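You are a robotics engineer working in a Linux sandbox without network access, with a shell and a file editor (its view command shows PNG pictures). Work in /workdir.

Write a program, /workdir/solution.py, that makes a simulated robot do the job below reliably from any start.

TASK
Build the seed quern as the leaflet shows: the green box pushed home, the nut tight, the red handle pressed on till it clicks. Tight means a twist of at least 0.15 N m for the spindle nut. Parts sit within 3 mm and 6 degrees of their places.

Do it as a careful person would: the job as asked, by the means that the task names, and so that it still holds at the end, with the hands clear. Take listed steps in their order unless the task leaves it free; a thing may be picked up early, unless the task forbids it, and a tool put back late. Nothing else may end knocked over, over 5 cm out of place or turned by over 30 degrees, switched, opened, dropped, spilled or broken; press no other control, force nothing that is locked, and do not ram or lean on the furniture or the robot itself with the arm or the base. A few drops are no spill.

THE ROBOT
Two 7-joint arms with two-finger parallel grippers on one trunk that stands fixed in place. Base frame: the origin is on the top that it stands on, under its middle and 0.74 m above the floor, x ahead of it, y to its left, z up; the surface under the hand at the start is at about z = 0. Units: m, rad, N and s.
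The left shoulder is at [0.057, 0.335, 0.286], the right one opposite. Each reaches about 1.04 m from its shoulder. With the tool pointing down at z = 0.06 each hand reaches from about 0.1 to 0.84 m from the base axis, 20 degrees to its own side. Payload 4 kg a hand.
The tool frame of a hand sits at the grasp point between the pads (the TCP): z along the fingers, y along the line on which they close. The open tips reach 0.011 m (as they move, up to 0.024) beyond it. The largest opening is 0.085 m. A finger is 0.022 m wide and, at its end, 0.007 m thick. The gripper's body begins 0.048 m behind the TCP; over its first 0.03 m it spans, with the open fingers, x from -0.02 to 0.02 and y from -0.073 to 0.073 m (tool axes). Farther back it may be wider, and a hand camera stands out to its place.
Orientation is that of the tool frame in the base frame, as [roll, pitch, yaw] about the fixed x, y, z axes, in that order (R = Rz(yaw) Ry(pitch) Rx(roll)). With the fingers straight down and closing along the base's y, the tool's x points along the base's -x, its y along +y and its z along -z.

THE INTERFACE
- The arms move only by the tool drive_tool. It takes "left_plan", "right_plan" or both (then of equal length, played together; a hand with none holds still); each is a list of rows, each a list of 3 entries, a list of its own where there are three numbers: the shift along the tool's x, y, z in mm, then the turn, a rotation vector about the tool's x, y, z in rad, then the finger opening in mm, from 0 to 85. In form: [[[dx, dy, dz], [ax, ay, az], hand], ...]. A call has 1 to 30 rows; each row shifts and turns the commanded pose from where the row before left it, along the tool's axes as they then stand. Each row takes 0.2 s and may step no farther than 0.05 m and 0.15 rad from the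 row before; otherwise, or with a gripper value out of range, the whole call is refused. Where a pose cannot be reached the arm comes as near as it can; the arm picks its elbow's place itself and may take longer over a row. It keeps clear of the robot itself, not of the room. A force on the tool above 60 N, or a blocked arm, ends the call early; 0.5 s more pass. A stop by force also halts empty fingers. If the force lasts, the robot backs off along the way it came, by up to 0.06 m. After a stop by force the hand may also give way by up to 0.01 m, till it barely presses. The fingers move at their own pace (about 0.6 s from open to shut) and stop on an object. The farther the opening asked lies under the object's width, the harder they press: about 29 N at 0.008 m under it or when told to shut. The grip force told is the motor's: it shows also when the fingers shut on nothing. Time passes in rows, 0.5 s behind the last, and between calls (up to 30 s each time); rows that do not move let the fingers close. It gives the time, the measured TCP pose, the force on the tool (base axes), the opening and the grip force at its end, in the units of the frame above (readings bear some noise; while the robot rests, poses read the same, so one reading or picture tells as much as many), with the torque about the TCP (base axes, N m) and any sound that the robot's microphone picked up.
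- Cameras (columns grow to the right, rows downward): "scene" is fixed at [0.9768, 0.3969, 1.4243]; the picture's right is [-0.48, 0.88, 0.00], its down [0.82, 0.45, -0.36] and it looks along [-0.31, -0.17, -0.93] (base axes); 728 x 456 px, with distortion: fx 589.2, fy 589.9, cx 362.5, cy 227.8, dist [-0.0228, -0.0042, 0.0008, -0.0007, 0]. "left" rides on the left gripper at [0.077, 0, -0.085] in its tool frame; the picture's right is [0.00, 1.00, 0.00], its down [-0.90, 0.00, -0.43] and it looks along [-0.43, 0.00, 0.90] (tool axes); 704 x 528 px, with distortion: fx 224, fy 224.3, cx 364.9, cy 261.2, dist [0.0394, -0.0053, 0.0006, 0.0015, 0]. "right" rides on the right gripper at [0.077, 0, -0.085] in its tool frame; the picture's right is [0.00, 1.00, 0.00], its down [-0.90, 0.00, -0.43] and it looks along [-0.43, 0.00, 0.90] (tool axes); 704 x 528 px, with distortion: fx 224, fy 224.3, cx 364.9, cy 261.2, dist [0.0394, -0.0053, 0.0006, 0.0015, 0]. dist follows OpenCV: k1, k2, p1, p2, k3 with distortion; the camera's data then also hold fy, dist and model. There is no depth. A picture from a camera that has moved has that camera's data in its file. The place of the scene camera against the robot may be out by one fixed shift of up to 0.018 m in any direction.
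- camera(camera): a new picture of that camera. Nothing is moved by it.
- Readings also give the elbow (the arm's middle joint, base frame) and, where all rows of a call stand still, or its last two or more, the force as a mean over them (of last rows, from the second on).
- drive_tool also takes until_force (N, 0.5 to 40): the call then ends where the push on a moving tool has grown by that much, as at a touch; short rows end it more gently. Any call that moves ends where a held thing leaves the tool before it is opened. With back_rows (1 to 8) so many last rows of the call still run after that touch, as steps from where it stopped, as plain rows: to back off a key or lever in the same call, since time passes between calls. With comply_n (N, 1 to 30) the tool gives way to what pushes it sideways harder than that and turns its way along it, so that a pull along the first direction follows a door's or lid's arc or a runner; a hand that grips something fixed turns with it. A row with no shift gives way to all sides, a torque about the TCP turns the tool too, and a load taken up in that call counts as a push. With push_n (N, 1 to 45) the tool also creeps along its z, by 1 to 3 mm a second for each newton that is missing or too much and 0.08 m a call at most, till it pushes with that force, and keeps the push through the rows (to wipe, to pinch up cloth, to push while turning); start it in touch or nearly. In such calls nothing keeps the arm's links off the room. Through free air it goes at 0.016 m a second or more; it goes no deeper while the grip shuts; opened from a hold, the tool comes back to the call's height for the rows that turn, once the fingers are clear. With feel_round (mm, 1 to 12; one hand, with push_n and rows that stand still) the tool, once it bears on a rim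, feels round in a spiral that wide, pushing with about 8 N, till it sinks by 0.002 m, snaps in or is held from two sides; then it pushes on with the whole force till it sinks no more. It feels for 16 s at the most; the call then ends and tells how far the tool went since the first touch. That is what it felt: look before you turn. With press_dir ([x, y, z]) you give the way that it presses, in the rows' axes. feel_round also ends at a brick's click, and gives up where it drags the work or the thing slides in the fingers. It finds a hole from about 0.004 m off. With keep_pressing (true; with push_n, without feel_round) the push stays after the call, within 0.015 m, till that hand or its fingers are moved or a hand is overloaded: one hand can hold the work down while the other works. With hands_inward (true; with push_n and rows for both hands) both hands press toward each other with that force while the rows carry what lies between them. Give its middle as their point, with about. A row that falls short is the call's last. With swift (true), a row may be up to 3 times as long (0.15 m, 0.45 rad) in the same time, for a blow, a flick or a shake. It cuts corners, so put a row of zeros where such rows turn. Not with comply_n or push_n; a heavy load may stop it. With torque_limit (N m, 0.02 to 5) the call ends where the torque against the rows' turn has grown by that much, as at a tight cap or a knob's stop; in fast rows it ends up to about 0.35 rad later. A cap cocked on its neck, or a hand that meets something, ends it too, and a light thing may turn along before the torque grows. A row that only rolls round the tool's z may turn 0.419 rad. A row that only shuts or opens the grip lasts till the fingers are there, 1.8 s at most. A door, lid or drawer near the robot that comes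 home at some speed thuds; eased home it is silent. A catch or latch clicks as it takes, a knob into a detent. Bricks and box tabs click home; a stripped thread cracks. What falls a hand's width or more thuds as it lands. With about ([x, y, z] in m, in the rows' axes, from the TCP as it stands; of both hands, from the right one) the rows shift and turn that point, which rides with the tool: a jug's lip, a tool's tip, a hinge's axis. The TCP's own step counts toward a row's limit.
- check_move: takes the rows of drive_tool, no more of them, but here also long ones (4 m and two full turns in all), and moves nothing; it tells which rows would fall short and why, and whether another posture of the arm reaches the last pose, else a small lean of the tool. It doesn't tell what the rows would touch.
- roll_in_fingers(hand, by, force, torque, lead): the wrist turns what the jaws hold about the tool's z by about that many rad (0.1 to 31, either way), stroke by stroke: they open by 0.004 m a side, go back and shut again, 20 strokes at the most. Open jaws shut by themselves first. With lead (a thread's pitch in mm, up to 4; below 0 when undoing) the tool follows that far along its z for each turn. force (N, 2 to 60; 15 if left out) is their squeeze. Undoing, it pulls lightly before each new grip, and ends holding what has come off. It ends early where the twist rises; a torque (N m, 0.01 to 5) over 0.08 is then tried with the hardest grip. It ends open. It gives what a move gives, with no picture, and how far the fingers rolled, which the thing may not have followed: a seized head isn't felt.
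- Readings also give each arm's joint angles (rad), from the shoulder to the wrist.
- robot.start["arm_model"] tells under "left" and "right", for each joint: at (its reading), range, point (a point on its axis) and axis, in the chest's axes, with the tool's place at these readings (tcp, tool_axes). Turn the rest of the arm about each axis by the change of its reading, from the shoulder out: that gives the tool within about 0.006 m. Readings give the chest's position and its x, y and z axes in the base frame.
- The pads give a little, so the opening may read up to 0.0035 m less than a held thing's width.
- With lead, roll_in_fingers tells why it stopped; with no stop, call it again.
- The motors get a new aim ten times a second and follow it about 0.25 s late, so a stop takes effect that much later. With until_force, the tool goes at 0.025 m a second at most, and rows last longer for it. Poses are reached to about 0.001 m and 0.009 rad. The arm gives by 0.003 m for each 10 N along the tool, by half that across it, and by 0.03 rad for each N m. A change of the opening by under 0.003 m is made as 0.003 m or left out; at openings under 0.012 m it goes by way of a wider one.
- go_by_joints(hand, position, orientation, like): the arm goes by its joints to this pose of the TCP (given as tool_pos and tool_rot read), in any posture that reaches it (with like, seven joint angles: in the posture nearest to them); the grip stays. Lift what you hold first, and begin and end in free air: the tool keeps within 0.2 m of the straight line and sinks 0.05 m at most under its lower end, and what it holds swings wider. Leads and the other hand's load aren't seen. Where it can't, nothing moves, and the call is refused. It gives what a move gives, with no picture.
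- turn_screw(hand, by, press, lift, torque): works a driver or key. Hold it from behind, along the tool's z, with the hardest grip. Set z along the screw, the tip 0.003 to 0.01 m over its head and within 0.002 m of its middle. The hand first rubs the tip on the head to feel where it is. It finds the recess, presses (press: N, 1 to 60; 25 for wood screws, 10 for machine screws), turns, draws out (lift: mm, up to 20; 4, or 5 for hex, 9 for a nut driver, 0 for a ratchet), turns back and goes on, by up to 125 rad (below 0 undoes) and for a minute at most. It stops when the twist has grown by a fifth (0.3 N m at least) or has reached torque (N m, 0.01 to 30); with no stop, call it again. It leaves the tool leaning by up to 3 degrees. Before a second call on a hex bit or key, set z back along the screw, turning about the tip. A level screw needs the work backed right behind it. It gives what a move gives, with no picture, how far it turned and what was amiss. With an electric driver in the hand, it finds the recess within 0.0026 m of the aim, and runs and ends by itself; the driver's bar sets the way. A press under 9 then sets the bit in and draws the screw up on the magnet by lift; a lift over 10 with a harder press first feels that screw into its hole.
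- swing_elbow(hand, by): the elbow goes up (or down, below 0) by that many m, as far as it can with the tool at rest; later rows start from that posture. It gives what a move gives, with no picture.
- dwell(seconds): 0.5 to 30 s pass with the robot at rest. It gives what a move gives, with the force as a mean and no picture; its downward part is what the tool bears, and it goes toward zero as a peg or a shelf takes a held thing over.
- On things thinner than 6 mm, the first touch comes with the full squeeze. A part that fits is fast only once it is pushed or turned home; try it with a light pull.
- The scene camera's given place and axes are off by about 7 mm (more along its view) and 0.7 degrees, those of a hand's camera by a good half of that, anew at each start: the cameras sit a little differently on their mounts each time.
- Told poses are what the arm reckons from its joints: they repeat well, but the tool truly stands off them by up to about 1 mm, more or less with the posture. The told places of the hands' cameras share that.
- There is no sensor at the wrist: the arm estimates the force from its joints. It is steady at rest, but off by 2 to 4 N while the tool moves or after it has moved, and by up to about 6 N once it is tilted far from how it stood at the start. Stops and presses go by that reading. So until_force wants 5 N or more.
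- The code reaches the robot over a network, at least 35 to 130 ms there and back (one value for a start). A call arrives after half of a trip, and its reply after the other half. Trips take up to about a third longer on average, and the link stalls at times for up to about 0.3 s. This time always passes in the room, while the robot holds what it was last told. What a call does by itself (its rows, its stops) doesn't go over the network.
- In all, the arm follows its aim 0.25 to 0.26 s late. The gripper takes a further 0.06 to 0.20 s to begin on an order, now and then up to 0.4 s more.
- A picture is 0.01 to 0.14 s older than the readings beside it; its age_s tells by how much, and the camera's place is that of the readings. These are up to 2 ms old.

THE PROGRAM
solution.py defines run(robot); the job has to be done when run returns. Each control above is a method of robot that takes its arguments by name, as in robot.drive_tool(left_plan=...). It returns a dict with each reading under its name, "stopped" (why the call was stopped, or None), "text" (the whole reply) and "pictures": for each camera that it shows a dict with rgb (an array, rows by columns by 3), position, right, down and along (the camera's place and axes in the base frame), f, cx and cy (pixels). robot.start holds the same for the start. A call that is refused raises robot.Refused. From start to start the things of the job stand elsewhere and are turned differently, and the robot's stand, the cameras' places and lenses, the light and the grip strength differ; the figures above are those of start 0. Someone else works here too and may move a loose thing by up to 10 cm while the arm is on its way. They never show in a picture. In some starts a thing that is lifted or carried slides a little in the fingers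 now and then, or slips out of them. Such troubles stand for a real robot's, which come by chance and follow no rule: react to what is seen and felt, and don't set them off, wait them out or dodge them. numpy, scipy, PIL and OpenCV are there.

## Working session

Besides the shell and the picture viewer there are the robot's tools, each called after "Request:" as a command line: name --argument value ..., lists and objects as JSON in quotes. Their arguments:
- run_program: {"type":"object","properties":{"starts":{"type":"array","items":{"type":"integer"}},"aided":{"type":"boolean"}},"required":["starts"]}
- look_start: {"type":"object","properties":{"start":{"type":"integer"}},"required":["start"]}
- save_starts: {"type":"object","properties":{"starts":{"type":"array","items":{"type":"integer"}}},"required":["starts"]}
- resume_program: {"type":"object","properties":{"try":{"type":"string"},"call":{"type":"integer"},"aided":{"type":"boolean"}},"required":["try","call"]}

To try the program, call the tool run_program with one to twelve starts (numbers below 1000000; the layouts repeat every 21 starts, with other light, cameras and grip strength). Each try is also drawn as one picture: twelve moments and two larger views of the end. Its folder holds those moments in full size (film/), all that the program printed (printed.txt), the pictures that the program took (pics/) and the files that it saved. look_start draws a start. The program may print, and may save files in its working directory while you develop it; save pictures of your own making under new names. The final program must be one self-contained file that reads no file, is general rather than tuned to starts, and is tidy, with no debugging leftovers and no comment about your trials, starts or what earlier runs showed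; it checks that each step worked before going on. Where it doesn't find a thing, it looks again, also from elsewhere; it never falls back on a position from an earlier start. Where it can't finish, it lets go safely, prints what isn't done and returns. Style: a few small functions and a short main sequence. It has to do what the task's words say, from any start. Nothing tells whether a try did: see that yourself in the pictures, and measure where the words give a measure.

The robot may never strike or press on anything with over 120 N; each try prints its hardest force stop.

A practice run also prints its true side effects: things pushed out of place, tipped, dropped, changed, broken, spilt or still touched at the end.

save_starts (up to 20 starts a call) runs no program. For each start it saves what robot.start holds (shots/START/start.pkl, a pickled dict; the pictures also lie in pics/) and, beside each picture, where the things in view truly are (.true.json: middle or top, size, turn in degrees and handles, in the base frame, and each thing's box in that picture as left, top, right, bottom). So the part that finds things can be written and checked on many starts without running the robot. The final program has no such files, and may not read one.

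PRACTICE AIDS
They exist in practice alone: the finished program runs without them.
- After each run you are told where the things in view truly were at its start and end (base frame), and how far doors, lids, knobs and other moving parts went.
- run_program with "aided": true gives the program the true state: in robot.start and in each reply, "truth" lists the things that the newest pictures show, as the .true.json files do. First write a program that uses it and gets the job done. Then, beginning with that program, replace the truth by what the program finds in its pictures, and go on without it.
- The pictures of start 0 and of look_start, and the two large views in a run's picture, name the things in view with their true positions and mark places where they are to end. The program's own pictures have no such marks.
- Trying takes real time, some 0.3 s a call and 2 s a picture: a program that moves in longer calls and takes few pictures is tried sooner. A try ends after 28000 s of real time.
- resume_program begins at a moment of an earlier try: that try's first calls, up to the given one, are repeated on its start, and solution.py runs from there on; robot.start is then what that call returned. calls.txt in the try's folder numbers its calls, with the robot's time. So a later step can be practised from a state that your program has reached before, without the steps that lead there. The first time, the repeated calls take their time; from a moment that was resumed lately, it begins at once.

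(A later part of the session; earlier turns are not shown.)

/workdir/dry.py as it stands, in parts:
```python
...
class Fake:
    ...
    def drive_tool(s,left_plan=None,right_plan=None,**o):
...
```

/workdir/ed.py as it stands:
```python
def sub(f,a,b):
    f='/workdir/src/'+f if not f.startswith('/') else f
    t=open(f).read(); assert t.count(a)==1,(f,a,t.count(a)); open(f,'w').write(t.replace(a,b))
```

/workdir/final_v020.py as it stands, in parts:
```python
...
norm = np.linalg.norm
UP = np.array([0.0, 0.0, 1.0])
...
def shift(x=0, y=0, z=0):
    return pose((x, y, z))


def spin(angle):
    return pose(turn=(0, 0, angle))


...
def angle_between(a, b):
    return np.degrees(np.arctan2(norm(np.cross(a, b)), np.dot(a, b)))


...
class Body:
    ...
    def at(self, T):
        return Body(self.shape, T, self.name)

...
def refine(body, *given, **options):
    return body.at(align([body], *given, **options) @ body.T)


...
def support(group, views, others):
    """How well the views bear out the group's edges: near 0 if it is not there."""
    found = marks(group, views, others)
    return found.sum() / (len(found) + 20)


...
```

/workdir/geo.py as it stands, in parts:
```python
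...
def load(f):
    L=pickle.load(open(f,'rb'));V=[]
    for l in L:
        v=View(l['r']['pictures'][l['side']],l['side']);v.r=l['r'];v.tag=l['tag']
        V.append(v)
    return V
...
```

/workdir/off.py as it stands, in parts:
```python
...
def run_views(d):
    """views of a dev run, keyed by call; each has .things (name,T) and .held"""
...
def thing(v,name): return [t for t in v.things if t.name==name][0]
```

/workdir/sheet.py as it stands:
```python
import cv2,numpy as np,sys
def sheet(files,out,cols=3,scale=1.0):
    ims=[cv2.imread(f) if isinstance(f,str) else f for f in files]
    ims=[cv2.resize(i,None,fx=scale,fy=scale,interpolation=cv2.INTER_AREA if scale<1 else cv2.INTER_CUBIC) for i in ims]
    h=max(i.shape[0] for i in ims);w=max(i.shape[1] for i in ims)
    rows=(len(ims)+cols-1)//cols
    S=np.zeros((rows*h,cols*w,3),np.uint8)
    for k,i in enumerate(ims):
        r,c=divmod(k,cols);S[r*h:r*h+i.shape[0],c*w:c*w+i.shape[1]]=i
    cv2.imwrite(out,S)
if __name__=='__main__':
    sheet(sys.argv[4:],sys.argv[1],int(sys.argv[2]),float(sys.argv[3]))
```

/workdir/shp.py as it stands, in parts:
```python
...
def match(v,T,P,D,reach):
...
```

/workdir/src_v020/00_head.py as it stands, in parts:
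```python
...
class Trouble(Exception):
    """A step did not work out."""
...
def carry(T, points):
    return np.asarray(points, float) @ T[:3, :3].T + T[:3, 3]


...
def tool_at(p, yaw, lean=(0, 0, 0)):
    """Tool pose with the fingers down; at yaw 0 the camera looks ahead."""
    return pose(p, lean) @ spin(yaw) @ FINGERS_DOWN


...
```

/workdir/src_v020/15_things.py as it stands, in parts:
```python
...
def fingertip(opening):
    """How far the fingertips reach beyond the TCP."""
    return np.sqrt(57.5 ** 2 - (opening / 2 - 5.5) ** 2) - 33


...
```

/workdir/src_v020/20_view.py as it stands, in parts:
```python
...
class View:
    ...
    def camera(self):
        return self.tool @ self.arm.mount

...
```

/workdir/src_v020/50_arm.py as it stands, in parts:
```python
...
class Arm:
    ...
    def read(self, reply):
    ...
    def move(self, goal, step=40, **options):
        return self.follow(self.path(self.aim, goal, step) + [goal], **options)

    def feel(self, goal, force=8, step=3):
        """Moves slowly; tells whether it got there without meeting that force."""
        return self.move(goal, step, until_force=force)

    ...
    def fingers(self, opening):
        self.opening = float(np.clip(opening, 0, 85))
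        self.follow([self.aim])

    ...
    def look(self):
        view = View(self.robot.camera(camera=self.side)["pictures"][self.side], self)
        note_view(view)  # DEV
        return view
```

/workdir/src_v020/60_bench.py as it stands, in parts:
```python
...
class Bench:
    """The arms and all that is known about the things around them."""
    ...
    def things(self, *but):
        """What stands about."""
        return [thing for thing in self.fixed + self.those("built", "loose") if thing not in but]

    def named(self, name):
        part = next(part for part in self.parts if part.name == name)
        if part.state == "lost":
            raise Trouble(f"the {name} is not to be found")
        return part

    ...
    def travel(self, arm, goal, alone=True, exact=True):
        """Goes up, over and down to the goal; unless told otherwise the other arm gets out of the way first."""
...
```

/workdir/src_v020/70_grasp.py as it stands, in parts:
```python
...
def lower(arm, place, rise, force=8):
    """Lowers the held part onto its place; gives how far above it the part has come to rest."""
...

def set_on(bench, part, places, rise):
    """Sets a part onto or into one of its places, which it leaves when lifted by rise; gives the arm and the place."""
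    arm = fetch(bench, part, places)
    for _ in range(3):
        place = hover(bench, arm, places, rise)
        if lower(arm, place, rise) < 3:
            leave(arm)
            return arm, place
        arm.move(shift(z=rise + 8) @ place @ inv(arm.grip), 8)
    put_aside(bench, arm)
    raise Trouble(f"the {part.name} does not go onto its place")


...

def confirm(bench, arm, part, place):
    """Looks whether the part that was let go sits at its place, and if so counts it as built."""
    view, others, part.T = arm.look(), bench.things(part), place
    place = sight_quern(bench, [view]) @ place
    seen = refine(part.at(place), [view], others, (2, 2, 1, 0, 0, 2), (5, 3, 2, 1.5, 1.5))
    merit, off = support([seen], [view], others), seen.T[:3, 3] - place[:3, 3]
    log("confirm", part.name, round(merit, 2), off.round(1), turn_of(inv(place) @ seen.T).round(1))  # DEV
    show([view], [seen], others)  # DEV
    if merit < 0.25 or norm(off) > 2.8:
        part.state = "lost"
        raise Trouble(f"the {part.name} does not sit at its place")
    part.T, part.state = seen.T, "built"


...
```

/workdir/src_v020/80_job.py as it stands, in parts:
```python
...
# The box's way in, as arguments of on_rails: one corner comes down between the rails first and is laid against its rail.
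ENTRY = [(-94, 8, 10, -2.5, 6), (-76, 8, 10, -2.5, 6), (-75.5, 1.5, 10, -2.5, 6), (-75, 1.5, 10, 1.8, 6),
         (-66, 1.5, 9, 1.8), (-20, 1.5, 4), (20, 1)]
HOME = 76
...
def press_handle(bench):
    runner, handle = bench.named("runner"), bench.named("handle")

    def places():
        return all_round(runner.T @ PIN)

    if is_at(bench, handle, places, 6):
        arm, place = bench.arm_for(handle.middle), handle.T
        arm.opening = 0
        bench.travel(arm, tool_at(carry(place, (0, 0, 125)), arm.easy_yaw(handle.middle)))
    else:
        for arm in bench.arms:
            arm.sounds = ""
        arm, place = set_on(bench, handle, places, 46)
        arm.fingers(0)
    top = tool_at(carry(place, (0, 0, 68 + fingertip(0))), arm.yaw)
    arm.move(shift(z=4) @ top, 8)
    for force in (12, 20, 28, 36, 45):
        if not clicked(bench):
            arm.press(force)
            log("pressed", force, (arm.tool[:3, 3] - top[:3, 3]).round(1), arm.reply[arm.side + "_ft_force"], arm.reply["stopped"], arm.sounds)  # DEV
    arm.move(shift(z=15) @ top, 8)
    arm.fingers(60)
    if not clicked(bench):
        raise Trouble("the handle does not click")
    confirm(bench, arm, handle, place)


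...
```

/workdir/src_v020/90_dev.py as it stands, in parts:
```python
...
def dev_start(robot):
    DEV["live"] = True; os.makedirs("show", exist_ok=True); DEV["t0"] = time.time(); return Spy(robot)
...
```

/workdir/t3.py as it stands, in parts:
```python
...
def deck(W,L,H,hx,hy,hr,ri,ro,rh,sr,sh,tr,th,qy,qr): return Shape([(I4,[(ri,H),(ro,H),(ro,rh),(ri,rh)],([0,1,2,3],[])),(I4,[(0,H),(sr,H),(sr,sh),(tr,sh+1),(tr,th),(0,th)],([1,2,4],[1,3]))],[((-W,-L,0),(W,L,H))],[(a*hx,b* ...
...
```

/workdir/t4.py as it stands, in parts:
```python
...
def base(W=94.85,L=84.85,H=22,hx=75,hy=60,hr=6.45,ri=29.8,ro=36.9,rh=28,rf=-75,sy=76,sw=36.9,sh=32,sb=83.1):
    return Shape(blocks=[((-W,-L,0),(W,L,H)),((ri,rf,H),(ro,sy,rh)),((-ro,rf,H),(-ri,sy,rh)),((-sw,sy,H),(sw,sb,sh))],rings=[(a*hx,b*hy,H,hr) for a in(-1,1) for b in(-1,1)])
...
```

View /workdir/v/s.png

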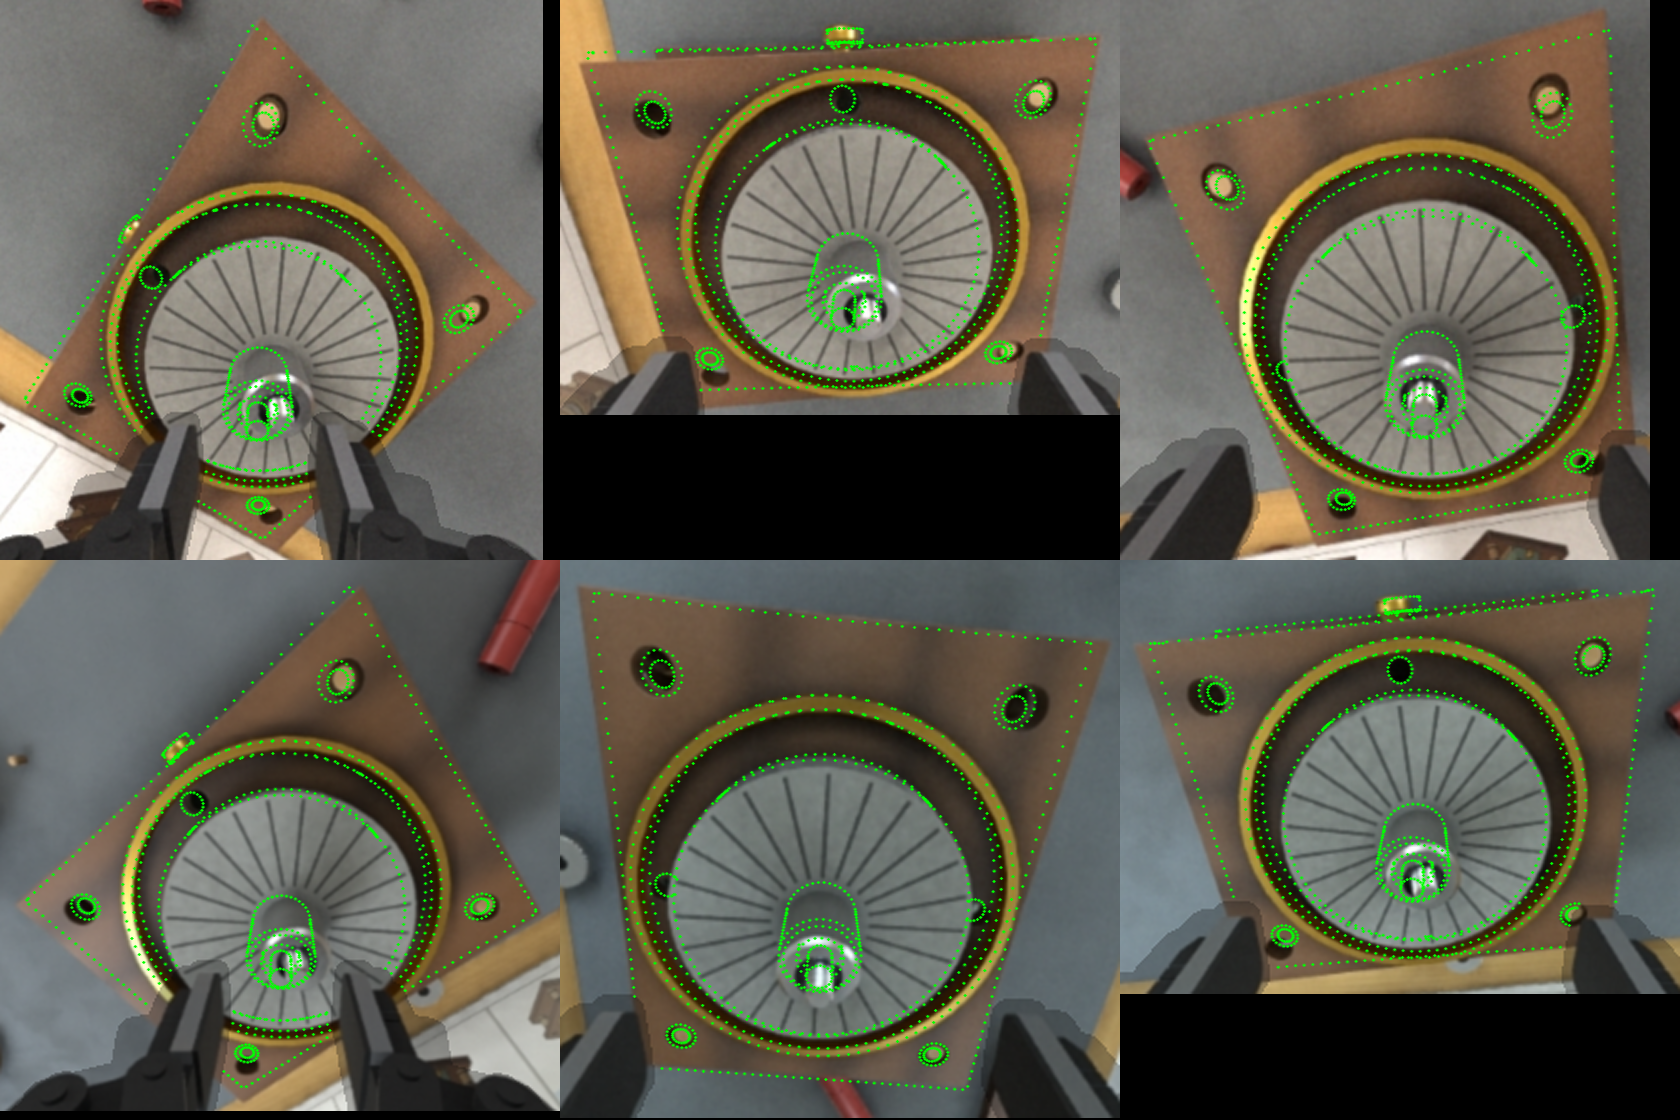

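```bash
cd /workdir && for d in runs/018_* runs/019_* runs/020_*; do echo "$d $(awk '/STEP bed stone/{f=1} /STEP runner/{f=0} f' $d/log.txt | grep -E 'above|short|lowered|confirm' | head -4 | sed 's/^[0-9/]* //; s/stopped in row.*by as m[a-z]*//; s/\[[^]]*,[^]]*,[^]]*,[^]]*\]//' | tr '\n' ' ' | cut -c1-220)"; done; awk '$1==220' runs/020_start66/replies.txt; grep -n "^22[0-3]" runs/020_start66/calls.txt | cut -c1-300
```

```text
runs/018_start44 
runs/018_start46 above [0.4,0.1,67.2] tilt 0.2 lowered [0.3,-0.1,0.2] [-0.6, -0.6, 1.0] confirm bed stone 0.7 [0.2,0.2,0.7] [-0.0,0.0,-0.0] 
runs/018_start47 above [-0.2,-0.6,67.2] tilt 0.21 lowered [0.2,0.0,0.9] [-0.1, -0.9, 2.4] confirm bed stone 0.67 [0.3,0.1,0.7] [-0.0,0.0,-0.0] 
runs/018_start51 
runs/018_start55 above [0.1,-0.1,65.9] tilt 0.25 lowered [-0.1,-0.1,0.3] [-1.7, -0.2, -2.2] confirm bed stone 0.7 [0.4,0.0,0.5] [-0.0,0.0,-0.0] 
runs/018_start56 above [0.3,-0.2,66.3] tilt 0.16 lowered [-0.5,0.3,0.1] [0.6, 2.3, -6.4] confirm bed stone 0.59 [-0.4,0.2,0.6] [0.0,0.0,-0.0] 
runs/018_start58 above [0.7,-0.1,67.0] tilt 0.12 lowered [0.0,-0.2,0.5] [-2.5, 0.3, -0.1] confirm bed stone 0.65 [0.1,-0.0,0.9] [0.0,0.0,-0.0] 
runs/018_start59 above [0.8,-0.2,66.7] tilt 0.27 lowered [0.7,0.3,0.1] [0.6, -1.4, 1.0] confirm bed stone 0.65 [0.3,0.2,0.7] [-0.0,0.0,-0.0] 
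runs/018_start61 above [0.3,0.2,67.0] tilt 0.21 lowered [-0.3,-0.1,0.8] [0.2, 0.6, 0.2] confirm bed stone 0.69 [0.1,0.4,0.5] [0.0,0.0,0.0] 
runs/018_start62 above [0.0,-0.0,67.0] tilt 0.08 lowered [0.2,-0.3,0.2] [-0.5, 2.7, 1.7] confirm bed stone 0.65 [-0.1,0.2,0.5] [0.0,0.0,0.0] 
runs/018_start63 
runs/019_start44 above [0.6,0.1,67.2] tilt 0.14 lowered [0.3,-0.5,0.6] [-0.7, -1.6, 0.6] confirm bed stone 0.66 [0.1,-0.1,0.3] [-0.0,0.0,0.0] 
runs/019_start51 above [-0.5,0.3,67.0] tilt 0.21 lowered [-0.5,0.2,0.6] [0.3, 2.3, 1.6] confirm bed stone 0.64 [-0.4,0.5,0.8] [0.0,0.0,-0.0] 
runs/019_start56 above [-0.2,0.5,66.8] tilt 0.14 lowered [0.3,0.4,0.6] [2.0, 0.3, 0.8] confirm bed stone 0.62 [-0.2,0.4,0.5] [-0.0,0.0,0.0] 
runs/019_start58 above [-0.2,0.3,67.1] tilt 0.08 lowered [0.3,0.5,0.6] [-0.2, -0.2, 2.0] confirm bed stone 0.67 [-0.0,-0.1,0.9] [-0.0,0.0,-0.0] 
runs/019_start63 above [-0.3,0.1,67.3] tilt 0.23 lowered [0.2,0.5,0.5] [-0.3, 0.9, 0.0] confirm bed stone 0.61 [-0.5,0.1,0.4] [-0.0,0.0,0.0] 
runs/019_start64 above [0.4,-0.3,67.0] tilt 0.11 lowered [-0.3,-0.2,0.7] [-2.3, 0.0, 3.3] confirm bed stone 0.69 [-0.5,0.2,0.5] [0.0,0.0,0.0] 
runs/019_start69 above [0.1,0.2,67.9] tilt 0.17 lowered [-0.3,-0.3,0.7] [0.5, -0.4, -0.7] confirm bed stone 0.68 [-0.2,0.5,0.4] [0.0,0.0,0.0] 
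runs/019_start71 above [0.2,-0.1,67.5] tilt 0.14 lowered [0.5,-0.3,0.6] [-1.1, -0.3, 1.5] confirm bed stone 0.68 [0.1,0.4,0.5] [0.0,0.0,-0.0] 
runs/019_start73 above [0.3,-0.2,67.9] tilt 0.2 lowered [0.5,0.3,0.5] [0.0, -0.7, 0.5] confirm bed stone 0.67 [0.1,0.4,0.7] [0.0,0.0,-0.0] 
runs/019_start74 above [0.4,0.2,66.8] tilt 0.14 lowered [0.3,0.1,0.5] [0.5, 1.2, 2.4] confirm bed stone 0.66 [-0.1,0.5,0.5] [-0.0,0.0,-0.0] 
runs/019_start75 above [0.2,0.2,67.1] tilt 0.08 lowered [-0.0,-0.5,0.6] [-0.5, 1.5, 2.5] confirm bed stone 0.68 [-0.5,-0.1,0.9] [-0.0,0.0,0.0] 
runs/019_start78 above [0.2,0.1,67.0] tilt 0.06 short left  [-0.3,-0.2,-1.7] [0.0,0.0,0.1]  lowered [-0.1,0.3,0.7] [1.1, -0.9, -4.2] confirm bed stone 0.64 [-0.1,0.2,0.4] [-0.0,0.0,-0.0] 
runs/020_start65 above [-0.5,-0.2,67.2] tilt 0.12 lowered [-0.4,-1.2,0.7] [-1.5, 0.1, 2.0] confirm bed stone 0.65 [-0.7,-0.3,0.2] [0.0,0.0,0.0] 
runs/020_start66 above [-0.4,-0.1,66.9] tilt 0.23 short right  [-0.5,0.2,-1.4] [0.1,-0.2,0.1]  lowered [-0.5,-0.5,0.4] [1.8, -0.6, -3.2] confirm bed stone 0.22 [0.6,0.0,-0.3] [-0.0,-0.0,0.0] 
runs/020_start68 above [0.6,-0.4,67.2] tilt 0.27 lowered [0.3,0.2,0.8] [-1.4, 2.9, 3.9] confirm bed stone 0.62 [0.0,0.4,1.1] [0.0,0.0,0.0] 
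runs/020_start70 above [0.3,0.1,67.1] tilt 0.1 short left  [0.1,-0.7,-1.7] [-0.0,0.2,0.0]  lowered [0.6,0.4,0.7] [1.0, -1.6, -2.1] confirm bed stone 0.49 [-1.4,-1.4,2.2] [0.0,0.0,0.0] 
runs/020_start72 above [0.3,0.0,67.0] tilt 0.03 lowered [0.5,0.3,0.6] [-0.7, 1.6, 0.7] confirm bed stone 0.68 [-0.0,0.6,0.4] [-0.0,0.0,0.0] 
runs/020_start77 above [-0.3,0.3,67.1] tilt 0.11 lowered [-0.0,0.5,0.3] [3.6, -0.3, 1.5] confirm bed stone 0.65 [-0.3,0.5,0.4] [-0.0,0.0,0.0] 
runs/020_start80 above [-0.1,-0.1,67.3] tilt 0.13 lowered [-0.2,-0.3,0.4] [-0.6, -1.0, -0.2] confirm bed stone 0.61 [-0.3,0.2,0.3] [0.0,0.0,-0.0] 
runs/020_start81 above [-0.3,-0.0,66.8] tilt 0.21 lowered [0.1,0.3,0.4] [-1.4, 2.4, 2.6] confirm bed stone 0.67 [-0.2,0.5,0.4] [-0.0,0.0,0.0] 
runs/020_start83 above [0.1,-0.5,66.9] tilt 0.19 lowered [0.0,-0.3,0.5] [1.0, -0.8, 2.4] confirm bed stone 0.64 [0.0,0.4,0.5] [0.0,0.0,-0.0] 
runs/020_start84 above [-0.3,-0.0,67.4] tilt 0.03 lowered [0.3,0.2,0.6] [-2.5, 1.1, 2.9] confirm bed stone 0.59 [0.0,0.4,0.4] [-0.0,0.0,-0.0] 
runs/020_start92 above [-0.0,-0.3,66.8] tilt 0.22 lowered [0.6,-0.1,0.2] [-2.3, -1.4, 0.7] confirm bed stone 0.7 [0.1,0.4,0.4] [0.0,0.0,-0.0] 
runs/020_start96 above [-0.1,0.1,66.5] tilt 0.22 lowered [0.9,0.2,0.8] [0.1, 0.0, -4.6] confirm bed stone 0.64 [0.7,0.0,1.0] [0.0,0.0,-0.0] 
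220 drive_tool {'right_plan': 24, 'until_force': 8} t: 442.6 | tool_pos: [0.466,-0.0264,0.1451] | tool_rot: [-3.138,0.01,0.721] | ft_force: [1.8,-0.6,-3.2] | moment: [0.02,0.36,0.07] | finger_gap: 0.0259 | grasp_force: 26.5 | joint angles: [0.354,0.684,-0.478,1.508,0.339,1.044,-0.192] | elbow: [0.3091,-0.244,0.6139] | stopped in row 24 (right hand): the force on the tool changed by as much as was asked; the commanded pose now lies on the row's line,as far along as the tool got
220:220 442.6 s drive_tool
221:221 444.0 s drive_tool
222:222 445.4 s drive_tool
223:223 445.5 s camera
```

```bash
cd /workdir && cp solution.py keep_solution.py && cat > solution.py <<'E'
def tell(tag, r):
    for t in r.get("truth") or []:
        s = str(t)
        if any(k in s for k in ("deck", "bed stone", "pillar", "quern base")):
            print(tag, s[:170])
def run(robot):
    tell("start", robot.start)
    tell("held", robot.camera(camera="scene")); robot.camera(camera="right")
    r = robot.drive_tool(right_plan=[[[0, 0, 0], [0, 0, 0], 38]]); print(r["right_tool_pos"], r["right_ft_force"])
    tell("open", robot.camera(camera="scene")); robot.camera(camera="right")
    r = robot.drive_tool(right_plan=[[[0, 0, -15], [0, 0, 0], 38]] * 3)
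    tell("up", robot.camera(camera="scene")); robot.camera(camera="right")
E
ls runs | tail -3
```

```text
020_start84
020_start92
020_start96
```

Request:
resume_program --try "020_start66" --call 220 --aided true

```text
start 66: the program ran to its end; ended at 446 s after 8 calls; force stops 0; side effects: none; picture: runs/021_start66/film.png
truly, at the start (base frame, m): quern base middle [0.467, -0.028, 0.026], turned -178.0 degrees; pillar middle [0.69, -0.317, 0.036], turned 66.0 degrees; pillar middle [0.586, -0.402, 0.045], turned -45.0 degrees; pillar middle [0.707, -0.379, 0.012], turned -66.0 degrees; pillar middle [0.481, -0.416, 0.045], turned -36.0 degrees; meal scoop box middle [0.45, 0.106, 0.026], turned 90.0 degrees; quern deck middle [0.49, -0.243, 0.047], turned 94.0 degrees; bed stone middle [0.432, 0.273, 0.036], turned -91.0 degrees; runner stone middle [0.586, 0.273, 0.027], turned -86.0 degrees; hopper middle [0.688, 0.113, 0.029], turned 18.0 degrees; spindle nut middle [0.655, -0.087, 0.016], turned 100.0 degrees; turning handle middle [0.576, 0.131, 0.018], turned 130.0 degrees; seed quern parts board middle [0.508, -0.053, 0.011], turned 90.0 degrees; seed quern leaflet middle [0.187, -0.031, 0.133], turned 93.0 degrees
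truly, at the end (base frame, m): quern base middle [0.467, -0.028, 0.026], turned -178.0 degrees; pillar middle [0.394, -0.09, 0.056], turned 106.0 degrees; pillar middle [0.544, -0.084, 0.056], turned -15.0 degrees; pillar middle [0.54, 0.036, 0.056], turned 125.0 degrees; pillar middle [0.39, 0.03, 0.056], turned 30.0 degrees; meal scoop box middle [0.467, -0.021, 0.048], turned -178.0 degrees; quern deck middle [0.467, -0.027, 0.119], turned -178.0 degrees; bed stone middle [0.467, -0.027, 0.12], turned -102.0 degrees; runner stone middle [0.586, 0.273, 0.027], turned -86.0 degrees; hopper middle [0.688, 0.113, 0.029], turned 18.0 degrees; spindle nut middle [0.655, -0.087, 0.016], turned 100.0 degrees; turning handle middle [0.576, 0.131, 0.018], turned 130.0 degrees; seed quern parts board middle [0.508, -0.053, 0.011], turned 90.0 degrees; seed quern leaflet middle [0.187, -0.031, 0.133], turned 93.0 degrees
foot_top_z': [0.02, 0.092]}
held {'name': 'pillar', 'centre': [0.39, 0.029, 0.056], 'size': [0.022, 0.022, 0.072], 'yaw': 27.0, 'tilt': 0, 'foot_top_z': [0.02, 0.092]}
held {'name': 'quern deck', 'centre': [0.467, -0.027, 0.119], 'size': [0.19, 0.16, 0.076], 'yaw': -178.0, 'tilt': 0, 'foot_top_z': [0.081, 0.157]}
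held {'name': 'bed stone', 'centre': [0.466, -0.027, 0.12], 'size': [0.11, 0.11, 0.053], 'yaw': -107.0, 'tilt': 0, 'foot_top_z': [0.093, 0.146]}
[0.466, -0.0264, 0.1456] [1.6, -0.2, 0.3]
open {'name': 'quern base', 'centre': [0.467, -0.028, 0.026], 'size': [0.19, 0.17, 0.034], 'yaw': -178.0, 'tilt': 0, 'foot_top_z': [0.009, 0.043]}
open {'name': 'pillar', 'centre': [0.394, -0.09, 0.056], 'size': [0.022, 0.022, 0.072], 'yaw': 106.0, 'tilt': 0, 'foot_top_z': [0.02, 0.092]}
open {'name': 'pillar', 'centre': [0.544, -0.084, 0.056], 'size': [0.022, 0.022, 0.072], 'yaw': -15.0, 'tilt': 0, 'foot_top_z': [0.02, 0.092]}
open {'name': 'pillar', 'centre': [0.54, 0.036, 0.056], 'size': [0.022, 0.022, 0.072], 'yaw': 125.0, 'tilt': 180, 'foot_top_z': [0.02, 0.092]}
open {'name': 'pillar', 'centre': [0.39, 0.03, 0.056], 'size': [0.022, 0.022, 0.072], 'yaw': 30.0, 'tilt': 0, 'foot_top_z': [0.02, 0.092]}
open {'name': 'quern deck', 'centre': [0.467, -0.027, 0.119], 'size': [0.19, 0.16, 0.076], 'yaw': -178.0, 'tilt': 0, 'foot_top_z': [0.081, 0.157]}
open {'name': 'bed stone', 'centre': [0.467, -0.027, 0.12], 'size': [0.11, 0.11, 0.053], 'yaw': -102.0, 'tilt': 0, 'foot_top_z': [0.093, 0.146]}
up {'name': 'quern base', 'centre': [0.467, -0.028, 0.026], 'size': [0.19, 0.17, 0.034], 'yaw': -178.0, 'tilt': 0, 'foot_top_z': [0.009, 0.043]}
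up {'name': 'pillar', 'centre': [0.394, -0.09, 0.056], 'size': [0.022, 0.022, 0.072], 'yaw': 106.0, 'tilt': 0, 'foot_top_z': [0.02, 0.092]}
up {'name': 'pillar', 'centre': [0.544, -0.084, 0.056], 'size': [0.022, 0.022, 0.072], 'yaw': -15.0, 'tilt': 0, 'foot_top_z': [0.02, 0.092]}
up {'name': 'pillar', 'centre': [0.54, 0.036, 0.056], 'size': [0.022, 0.022, 0.072], 'yaw': 125.0, 'tilt': 180, 'foot_top_z': [0.02, 0.092]}
up {'name': 'pillar', 'centre': [0.39, 0.03, 0.056], 'size': [0.022, 0.022, 0.072], 'yaw': 30.0, 'tilt': 0, 'foot_top_z': [0.02, 0.092]}
up {'name': 'quern deck', 'centre': [0.467, -0.027, 0.119], 'size': [0.19, 0.16, 0.076], 'yaw': -178.0, 'tilt': 0, 'foot_top_z': [0.081, 0.157]}
up {'name': 'bed stone', 'centre': [0.467, -0.027, 0.12], 'size': [0.11, 0.11, 0.053], 'yaw': -102.0, 'tilt': 0, 'foot_top_z': [0.093, 0.146]}
```

```bash
cd /workdir && cp keep_solution.py solution.py && cmp solution.py final_v020.py && echo restored
cat > t24.py <<'E'
from off import *
import re
from multiprocessing import Pool
def job(d):
    out=[]
    try: V=run_views(d)
    except Exception as e: return out
    for l in open(f'runs/{d}/log.txt'):
        m=re.match(r'\d+/(\d+) confirm (deck|bed stone|runner|nut|hopper|handle)',l)
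        if not m: continue
        c,name=int(m[1]),m[2]; v=V[c]; base=thing(v,'base')
        decks=[t for t in v.things if t.name=='deck']; deck=decks[0]
        if name=='deck': deck=deck.at(min((base.T@shift(z=72)@spin(a) for a in (0,180)),key=lambda T:norm(T-deck.T)))
        others=[t for t in v.things if t.name!='deck']
        seen=refine(deck,[v],others,(4,4,6,5,5,2),(14,10,7,5,3,2,1.5))
        lev=refine(deck,[v],others,(4,4,1,0,0,2),(6,4,3,2,1.5))
        out.append((name,d,c,round(angle_between(seen.T[:3,2],UP),2),round(seen.T[2,3]-deck.T[2,3],1),round(support([seen],[v],others),2),round(support([lev],[v],others),2)))
    return out
ds=[d.split('/')[-1] for d in sorted(glob.glob('runs/019_*')+glob.glob('runs/020_*'))]
with Pool(3) as p: R=sum(p.map(job,ds),[])
for n in ('deck','bed stone','runner','nut','hopper','handle'):
    r=sorted((x for x in R if x[0]==n),key=lambda x:-x[3]); print(n,len(r),[x[1:] for x in r[:4]])
E
time python3 t24.py
for d in runs/019_* runs/020_*; do echo "$d $(awk '/STEP handle/{f=1} f' $d/log.txt | grep -E 'lowered|pressed' | sed 's/^[0-9/]* //' | cut -c1-46 | tr '\n' ' ' | cut -c1-250)"; done
```

```text
restored
deck 24 [('020_start70', 153, np.float64(0.33), np.float64(0.4), np.float64(0.75), np.float64(0.75)), ('019_start56', 150, np.float64(0.31), np.float64(0.2), np.float64(0.77), np.float64(0.77)), ('019_start44', 174, np.float64(0.3), np.float64(0.6), np.float64(0.73), np.float64(0.73)), ('019_start63', 153, np.float64(0.28), np.float64(-0.3), np.float64(0.72), np.float64(0.72))]
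bed stone 26 [('020_start70', 231, np.float64(3.99), np.float64(5.8), np.float64(0.77), np.float64(0.6)), ('020_start66', 223, np.float64(3.91), np.float64(5.2), np.float64(0.74), np.float64(0.44)), ('020_start80', 260, np.float64(0.42), np.float64(0.4), np.float64(0.77), np.float64(0.77)), ('020_start65', 210, np.float64(0.34), np.float64(0.2), np.float64(0.79), np.float64(0.79))]
runner 24 [('020_start80', 280, np.float64(0.46), np.float64(0.7), np.float64(0.74), np.float64(0.73)), ('020_start66', 370, np.float64(0.35), np.float64(0.1), np.float64(0.73), np.float64(0.73)), ('020_start81', 227, np.float64(0.35), np.float64(0.2), np.float64(0.75), np.float64(0.75)), ('019_start74', 270, np.float64(0.31), np.float64(0.4), np.float64(0.75), np.float64(0.75))]
nut 24 [('020_start96', 319, np.float64(0.68), np.float64(0.6), np.float64(0.75), np.float64(0.75)), ('020_start66', 405, np.float64(0.57), np.float64(0.0), np.float64(0.81), np.float64(0.81)), ('019_start56', 260, np.float64(0.53), np.float64(0.2), np.float64(0.8), np.float64(0.79)), ('019_start58', 247, np.float64(0.45), np.float64(0.0), np.float64(0.79), np.float64(0.79))]
hopper 24 [('019_start78', 268, np.float64(0.49), np.float64(0.3), np.float64(0.79), np.float64(0.78)), ('020_start80', 336, np.float64(0.45), np.float64(0.1), np.float64(0.76), np.float64(0.76)), ('020_start66', 426, np.float64(0.41), np.float64(-0.2), np.float64(0.78), np.float64(0.78)), ('020_start92', 265, np.float64(0.39), np.float64(0.3), np.float64(0.76), np.float64(0.77))]
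handle 23 [('019_start75', 471, np.float64(0.74), np.float64(0.3), np.float64(0.64), np.float64(0.65)), ('020_start72', 351, np.float64(0.51), np.float64(-0.3), np.float64(0.77), np.float64(0.77)), ('019_start44', 365, np.float64(0.48), np.float64(-0.3), np.float64(0.73), np.float64(0.73)), ('019_start63', 328, np.float64(0.44), np.float64(-0.8), np.float64(0.68), np.float64(0.68))]
runs/019_start44 lowered [0.2,-0.0,-0.7] [-1.0, 2.7, 3.2] pressed 12 [1.5,1.3,-0.3] [-1.5, 1.7, 13.3] No pressed 20 [0.7,0.5,-1.3] [-3.4, -1.1, 19.7] N 
runs/019_start51 lowered [-0.3,-0.3,0.1] [2.1, -0.6, 1.2] pressed 12 [0.9,-1.2,0.5] [-1.9, 2.9, 12.0] No pressed 20 [0.5,-1.0,-0.7] [-2.4, 3.8, 20.5] N 
runs/019_start56 lowered [-0.2,0.7,-0.4] [1.3, -0.6, 2.9] pressed 12 [0.3,0.6,0.5] [-1.5, -0.3, 10.4] No pressed 20 [0.6,1.4,-0.6] [-3.0, 0.9, 17.7] No 
runs/019_start58 lowered [-0.0,0.3,-1.3] [1.4, -0.2, 2.6] pressed 12 [0.3,0.8,-1.7] [-0.9, -1.5, 13.1] N 
runs/019_start63 lowered [-0.2,0.0,0.7] [0.5, -1.1, 2.6] pressed 12 [1.1,0.4,0.1] [-0.4, -2.1, 11.9] No pressed 20 [0.8,0.4,-0.9] [-2.1, -2.8, 19.6] N 
runs/019_start64 lowered [0.2,0.1,-0.5] [-1.0, -0.7, 0.6] pressed 12 [0.6,1.4,0.1] [-0.5, -2.2, 11.8] No pressed 20 [0.7,1.4,-0.8] [0.4, -3.0, 19.3] No 
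runs/019_start69 lowered [-0.4,-0.1,-0.1] [0.5, 1.2, 1.1] pressed 12 [1.4,-0.8,0.6] [-0.2, 0.4, 11.8] No pressed 20 [1.6,-0.8,-0.2] [-1.9, 1.4, 19.8] N 
runs/019_start71 
runs/019_start73 lowered [0.6,0.7,1.1] [-0.9, 0.0, 2.7] pressed 12 [0.7,1.8,-0.3] [-2.3, -1.0, 12.5] N pressed 20 [0.7,1.5,-1.5] [-1.6, -2.1, 19.8] N 
runs/019_start74 lowered [0.3,0.7,-0.1] [1.8, -1.4, -1.0] pressed 12 [1.1,0.5,-0.6] [0.2, -3.5, 12.3] No 
runs/019_start75 lowered [0.0,-0.0,8.7] [2.4, -1.9, -2.0] lowered [-0.2,0.2,-0.3] [1.6, -1.7, 0.9] pressed 12 [-0.1,0.4,-1.4] [-0.7, -4.6, 12.2]  
runs/019_start78 lowered [1.0,-0.6,12.7] [0.9, -2.2, -1.5] lowered [0.2,0.4,0.0] [1.3, -1.1, -0.2] pressed 12 [0.5,-0.4,-0.6] [0.4, -0.5, 11.9] N 
runs/020_start65 lowered [0.8,0.1,-0.6] [-1.8, -2.3, -0.6] pressed 12 [0.3,0.4,-0.2] [0.3, -2.8, 9.6] Non pressed 20 [0.5,1.1,-1.3] [-2.8, -5.4, 20.5] N 
runs/020_start66 lowered [0.3,0.3,-0.1] [0.8, -0.7, 1.0] pressed 12 [0.5,-0.1,-1.1] [-2.0, -2.2, 11.1]  
runs/020_start68 lowered [-0.2,-0.0,-0.2] [2.0, 0.3, -2.6] pressed 12 [0.0,0.6,-2.0] [-0.7, -0.8, 12.2] N 
runs/020_start70 lowered [-0.2,-0.8,12.5] [-0.4, -1.0, 2.1] lowered [0.1,-0.2,0.2] [-0.7, 0.4, 4.9] pressed 12 [0.5,-0.8,-1.0] [-2.2, 0.1, 12.3] N 
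runs/020_start72 lowered [0.1,-0.1,-0.1] [-0.4, -0.8, -0.7] pressed 12 [0.6,-0.2,-0.6] [-2.6, 1.2, 12.9] N 
runs/020_start77 lowered [0.6,0.4,0.1] [-1.3, -0.9, 1.4] pressed 12 [1.0,1.1,-0.8] [-1.0, -2.1, 12.0] N 
runs/020_start80 lowered [0.5,-0.4,4.5] [0.5, -2.3, 5.3] lowered [0.8,-0.7,4.1] [0.3, -1.4, 7.7] lowered [0.0,-0.7,3.8] [1.2, -0.8, 7.6] lowered [1.4,-1.6,5.5] [0.3, -2.2, 0.3] lowered [0.5,-0.1,-0.2] [0.7, -0.7, 2.4] pressed 12 [0.8,0.5,0.1] [-1.4, -1.9, 11.2] No pr
runs/020_start81 lowered [0.6,0.1,0.3] [-1.0, -1.0, 1.4] pressed 12 [1.1,1.0,0.0] [-2.1, -2.9, 11.8] No pressed 20 [0.8,0.9,-1.0] [-2.9, -4.0, 19.9] N 
runs/020_start83 lowered [0.7,0.5,0.2] [-1.5, -0.3, 2.5] lowered [-0.2,0.4,0.0] [-0.2, -2.1, 1.0] pressed 12 [-0.2,1.2,0.1] [0.4, -0.4, 11.3] No pressed 20 [0.5,1.2,-1.1] [-0.7, -2.0, 19.6] N 
runs/020_start84 lowered [0.4,-0.3,0.0] [-0.7, 0.2, 3.1] pressed 12 [0.5,0.8,0.2] [0.4, -0.4, 12.3] Non pressed 20 [0.5,0.9,-0.7] [-1.0, -2.0, 19.4] N 
runs/020_start92 lowered [-0.0,0.5,-0.2] [0.6, 0.8, 0.2] pressed 12 [0.8,0.8,-0.0] [-1.3, -0.3, 10.8] N pressed 20 [0.8,1.1,-1.1] [-3.0, -0.7, 20.1] N 
runs/020_start96 lowered [0.6,-0.4,-0.1] [0.0, -0.7, 1.2] pressed 12 [0.2,0.1,-0.5] [-2.0, -1.7, 12.0] N pressed 20 [0.6,0.8,-1.7] [-2.7, -3.3, 20.7] N 
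real	0m15.216s
user	0m28.437s
sys	0m0.528s
```

```bash
cd /workdir && python3 - <<'E'
from ed import sub
sub('70_grasp.py','''def confirm(bench, arm, part, place):
    """Looks whether the part that was let go sits at its place, and if so counts it as built."""
    view, others, part.T = arm.look(), bench.things(part), place
''','''def level_deck(bench, arm):
    """Presses the deck down by its spindle if it hangs askew on the pillars; gives a view of it lying level."""
    def over_spindle(T, height):
        return tool_at(carry(T, (0, 0, 76)) + (height + fingertip(0)) * UP, arm.yaw)

    deck = bench.named("deck")
    for _ in range(3):
        view = arm.look()
        seen = refine(deck, [view], bench.things(deck), (4, 4, 6, 5, 5, 2), (14, 10, 7, 5, 3, 2, 1.5))
        if angle_between(seen.T[:3, 2], UP) < 1.6:
            return view
        log("TROUBLE deck askew", seen, round(support([seen], [view], bench.things(deck)), 2))  # DEV
        bench.travel(arm, over_spindle(seen.T, 25))
        arm.fingers(0)
        arm.feel(over_spindle(seen.T, 2))
        arm.feel(over_spindle(deck.T, -3), 20, 2)
        arm.move(over_spindle(deck.T, 25), 8)
        arm.fingers(50)
    raise Trouble("the deck does not lie level")


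def confirm(bench, arm, part, place):
    """Looks whether the part that was let go sits at its place, and if so counts it as built."""
    others, part.T = bench.things(part), place
    view = arm.look() if part.name == "pillar" else level_deck(bench, arm)
''')
sub('70_grasp.py','''def set_on(bench, part, places, rise):''','''def set_on(bench, part, places, rise, within=3):''')
sub('70_grasp.py','''        if lower(arm, place, rise) < 3:''','''        if lower(arm, place, rise) < within:''')
sub('80_job.py','''set_on(bench, handle, places, 46)''','''set_on(bench, handle, places, 46, within=7)''')
sub('80_job.py','''    arm.move(shift(z=4) @ top, 8)
''','''    arm.move(shift(z=7) @ top, 8)
''')
sub('80_job.py','''(-75, 1.5, 10, 1.8, 6),
         (-66, 1.5, 9, 1.8), (-20, 1.5, 4), (20, 1)]''','''(-75, 1.5, 10, 2.2, 6),
         (-69, 1.5, 10, 1.6, 6), (-60, 1.5, 9, 0.6), (-20, 1.5, 4), (20, 1)]''')
E
python3 build.py && grep -n "^22[0-4]" runs/020_start66/calls.txt && python3 - <<'E'
import pickle, numpy as np
P=pickle.load(open('/workdir/runs/020_start66/views.pkl','rb'))
r=[x for x in P['views'] if x['call']==223][0]
src=open('/workdir/solution.py').read()
src+=f'''
THINGS={[(k,T.tolist()) for k,T in r['things']]!r}
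MOUNT={r['mount'].tolist()!r}
def run(robot):
    pic=robot.camera(camera="right")["pictures"]["right"]
    robot.start["pictures"]={{"left":pic,"right":pic}}
    robot=dev_start(robot); bench=Bench(robot); DEV["bench"]=bench
    arm=bench.arms[1]; arm.mount=np.array(MOUNT); arm.opening=38.0
    for k,T in THINGS:
        free=[p for p in bench.parts if p.name==k and p.T is None]
        if free:
            free[0].T=np.array(T); free[0].state="built" if k in("base","pillar","deck","box") else "loose"
    try: confirm(bench,arm,bench.named("bed stone"),bench.named("deck").T@shift(z=12))
    finally: print(*DEV["lines"],sep="\\n")
'''
open('/workdir/solution.py','w').write(src)
E
```

```text
1830 lines
220:220 442.6 s drive_tool
221:221 444.0 s drive_tool
222:222 445.4 s drive_tool
223:223 445.5 s camera
224:224 447.0 s drive_tool
```

Request:
resume_program --try "020_start66" --call 222

```text
start 66: the program crashed; ended at 476 s after 22 calls; force stops 0; side effects: none; picture: runs/022_start66/film.png
truly, at the start (base frame, m): quern base middle [0.467, -0.028, 0.026], turned -178.0 degrees; pillar middle [0.69, -0.317, 0.036], turned 66.0 degrees; pillar middle [0.586, -0.402, 0.045], turned -45.0 degrees; pillar middle [0.707, -0.379, 0.012], turned -66.0 degrees; pillar middle [0.481, -0.416, 0.045], turned -36.0 degrees; meal scoop box middle [0.45, 0.106, 0.026], turned 90.0 degrees; quern deck middle [0.49, -0.243, 0.047], turned 94.0 degrees; bed stone middle [0.432, 0.273, 0.036], turned -91.0 degrees; runner stone middle [0.586, 0.273, 0.027], turned -86.0 degrees; hopper middle [0.688, 0.113, 0.029], turned 18.0 degrees; spindle nut middle [0.655, -0.087, 0.016], turned 100.0 degrees; turning handle middle [0.576, 0.131, 0.018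], turned 130.0 degrees; seed quern parts board middle [0.508, -0.053, 0.011], turned 90.0 degrees; seed quern leaflet middle [0.187, -0.031, 0.133], turned 93.0 degrees
truly, at the end (base frame, m): quern base middle [0.467, -0.028, 0.026], turned -178.0 degrees; pillar middle [0.394, -0.09, 0.056], turned 119.0 degrees; pillar middle [0.547, -0.085, 0.057], turned -13.0 degrees; pillar middle [0.541, 0.035, 0.056], turned 130.0 degrees; pillar middle [0.391, 0.029, 0.056], turned 18.0 degrees; meal scoop box middle [0.467, -0.021, 0.048], turned -178.0 degrees; quern deck middle [0.474, -0.029, 0.124], turned -177.0 degrees; bed stone middle [0.474, -0.029, 0.125], turned -98.0 degrees; runner stone middle [0.586, 0.273, 0.027], turned -86.0 degrees; hopper middle [0.688, 0.113, 0.029], turned 18.0 degrees; spindle nut middle [0.655, -0.087, 0.016], turned 100.0 degrees; turning handle middle [0.576, 0.131, 0.018], turned 130.0 degrees; seed quern parts board middle [0.508, -0.053, 0.011], turned 90.0 degrees; sponge middle [0.365, 0.605, 0.156]; seed quern leaflet middle [0.187, -0.031, 0.133], turned 93.0 degrees; coffee bean beaker middle [0.51, 0.7, 0.18], turned -90.0 degrees
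0/1 TROUBLE deck askew <deck [471.4, -28.9, 86.1] yaw -176.4 tilt 3.9> 0.74
453/5 short right None [3.3,0.3,-8.7] [-0.2,0.8,0.1] [0.353, 0.625, -0.483, 1.463, 0.312, 1.117, -0.171]
454/6 short right None [-3.4,0.1,9.0] [0.1,-0.6,-0.1] [0.347, 0.616, -0.489, 1.442, 0.297, 1.168, -0.157]
456/8 TROUBLE deck askew <deck [471.5, -28.8, 86.3] yaw -176.3 tilt 3.7> 0.73
463/12 short right None [3.5,0.5,-8.5] [-0.3,0.8,0.0] [0.358, 0.625, -0.476, 1.463, 0.311, 1.115, -0.169]
464/13 short right None [-3.4,-0.2,8.6] [0.0,-0.8,-0.0] [0.354, 0.616, -0.482, 1.438, 0.293, 1.173, -0.155]
466/15 TROUBLE deck askew <deck [471.4, -28.9, 86.0] yaw -176.5 tilt 3.8> 0.71
473/19 short right None [2.5,1.3,-8.7] [-0.2,0.9,0.2] [0.358, 0.62, -0.471, 1.468, 0.304, 1.11, -0.166]
475/20 short right None [-2.4,-1.3,8.6] [0.2,-0.7,-0.0] [0.36, 0.616, -0.475, 1.436, 0.288, 1.171, -0.155]
Traceback (most recent call last):
  File "solution.py", line 1843, in run
    try: confirm(bench,arm,bench.named("bed stone"),bench.named("deck").T@shift(z=12))
         ~~~~~~~^^^^^^^^^^^^^^^^^^^^^^^^^^^^^^^^^^^^^^^^^^^^^^^^^^^^^^^^^^^^^^^^^^^^^^
  File "solution.py", line 1491, in confirm
    view = arm.look() if part.name == "pillar" else level_deck(bench, arm)
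                                                    ~~~~~~~~~~^^^^^^^^^^^^
  File "solution.py", line 1485, in level_deck
    raise Trouble("the deck does not lie level")
<run_path>.Trouble: the deck does not lie level
```

```bash
cd /workdir && cut -c1-260 runs/022_start66/replies.txt | sed 's/joint angles[^|]*|//' | head -9; ls runs/022_start66 runs/022_start66/pics | head -30
```

```text
1 camera {'camera': 'right'} 
2 drive_tool {'right_plan': 3} t: 446.9 | tool_pos: [0.4765,-0.0281,0.2111] | tool_rot: [-3.142,0.0,0.722] | ft_force: [-0.3,-0.5,-2.2] | mean force: [-0.32,-0.92,-1.53] | moment: [-0.03,-0.12,0.0] | finger_gap: 0.0378 | grasp_force: 0.0 | joint angles: [0.339
3 drive_tool {'right_plan': 1} t: 448.1 | tool_pos: [0.4765,-0.0281,0.211] | tool_rot: [-3.142,0.0,0.722] | ft_force: [-0.2,-0.5,-2.2] | mean force: [-0.41,-0.64,-2.11] | moment: [-0.03,-0.11,-0.01] | finger_gap: 0.0 | grasp_force: 23.2 | joint angles: [0.339,
4 drive_tool {'right_plan': 9, 'until_force': 8} t: 450.5 | tool_pos: [0.4763,-0.0279,0.1881] | tool_rot: [-3.142,0.002,0.722] | ft_force: [-2.2,0.6,0.6] | moment: [-0.24,-0.35,0.11] | finger_gap: 0.0 | grasp_force: 23.5 | joint angles: [0.342,0.641,-0.485,1.4
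5 drive_tool {'right_plan': 9, 'until_force': 20} t: 452.9 | tool_pos: [0.4693,-0.0242,0.1866] | tool_rot: [3.138,-0.014,0.721] | ft_force: [4.5,-1.7,15.6] | moment: [0.24,0.13,0.0] | finger_gap: 0.0 | grasp_force: 22.9 | joint angles: [0.353,0.625,-0.483,1.46
6 drive_tool {'right_plan': 4} t: 454.3 | tool_pos: [0.4641,-0.0285,0.1969] | tool_rot: [-3.14,0.011,0.723] | ft_force: [0.8,-2.1,0.8] | moment: [0.29,0.14,-0.23] | finger_gap: 0.0 | grasp_force: 23.6 | joint angles: [0.347,0.616,-0.489,1.442,0.297,1.168,-0.15
7 drive_tool {'right_plan': 1} t: 455.5 | tool_pos: [0.4641,-0.0284,0.197] | tool_rot: [-3.14,0.011,0.723] | ft_force: [0.9,-2.1,0.6] | mean force: [0.79,-2.16,0.67] | moment: [0.29,0.15,-0.23] | finger_gap: 0.0506 | grasp_force: 0.1 | joint angles: [0.349,0.6
8 camera {'camera': 'right'} 
9 drive_tool {'right_plan': 3} t: 456.9 | tool_pos: [0.4757,-0.0275,0.2114] | tool_rot: [-3.135,0.003,0.725] | ft_force: [-1.3,-1.3,2.5] | mean force: [-0.96,-0.9,2.15] | moment: [0.12,-0.19,-0.03] | finger_gap: 0.0506 | grasp_force: 0.1 | joint angles: [0.339
runs/022_start66:
calls.txt
film
film.png
log.txt
pics
printed.txt
replies.txt
show
solution.py

runs/022_start66/pics:
259_right.json
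259_right.png
260_right.json
260_right.png
267_right.json
267_right.png
275_right.json
275_right.png
```

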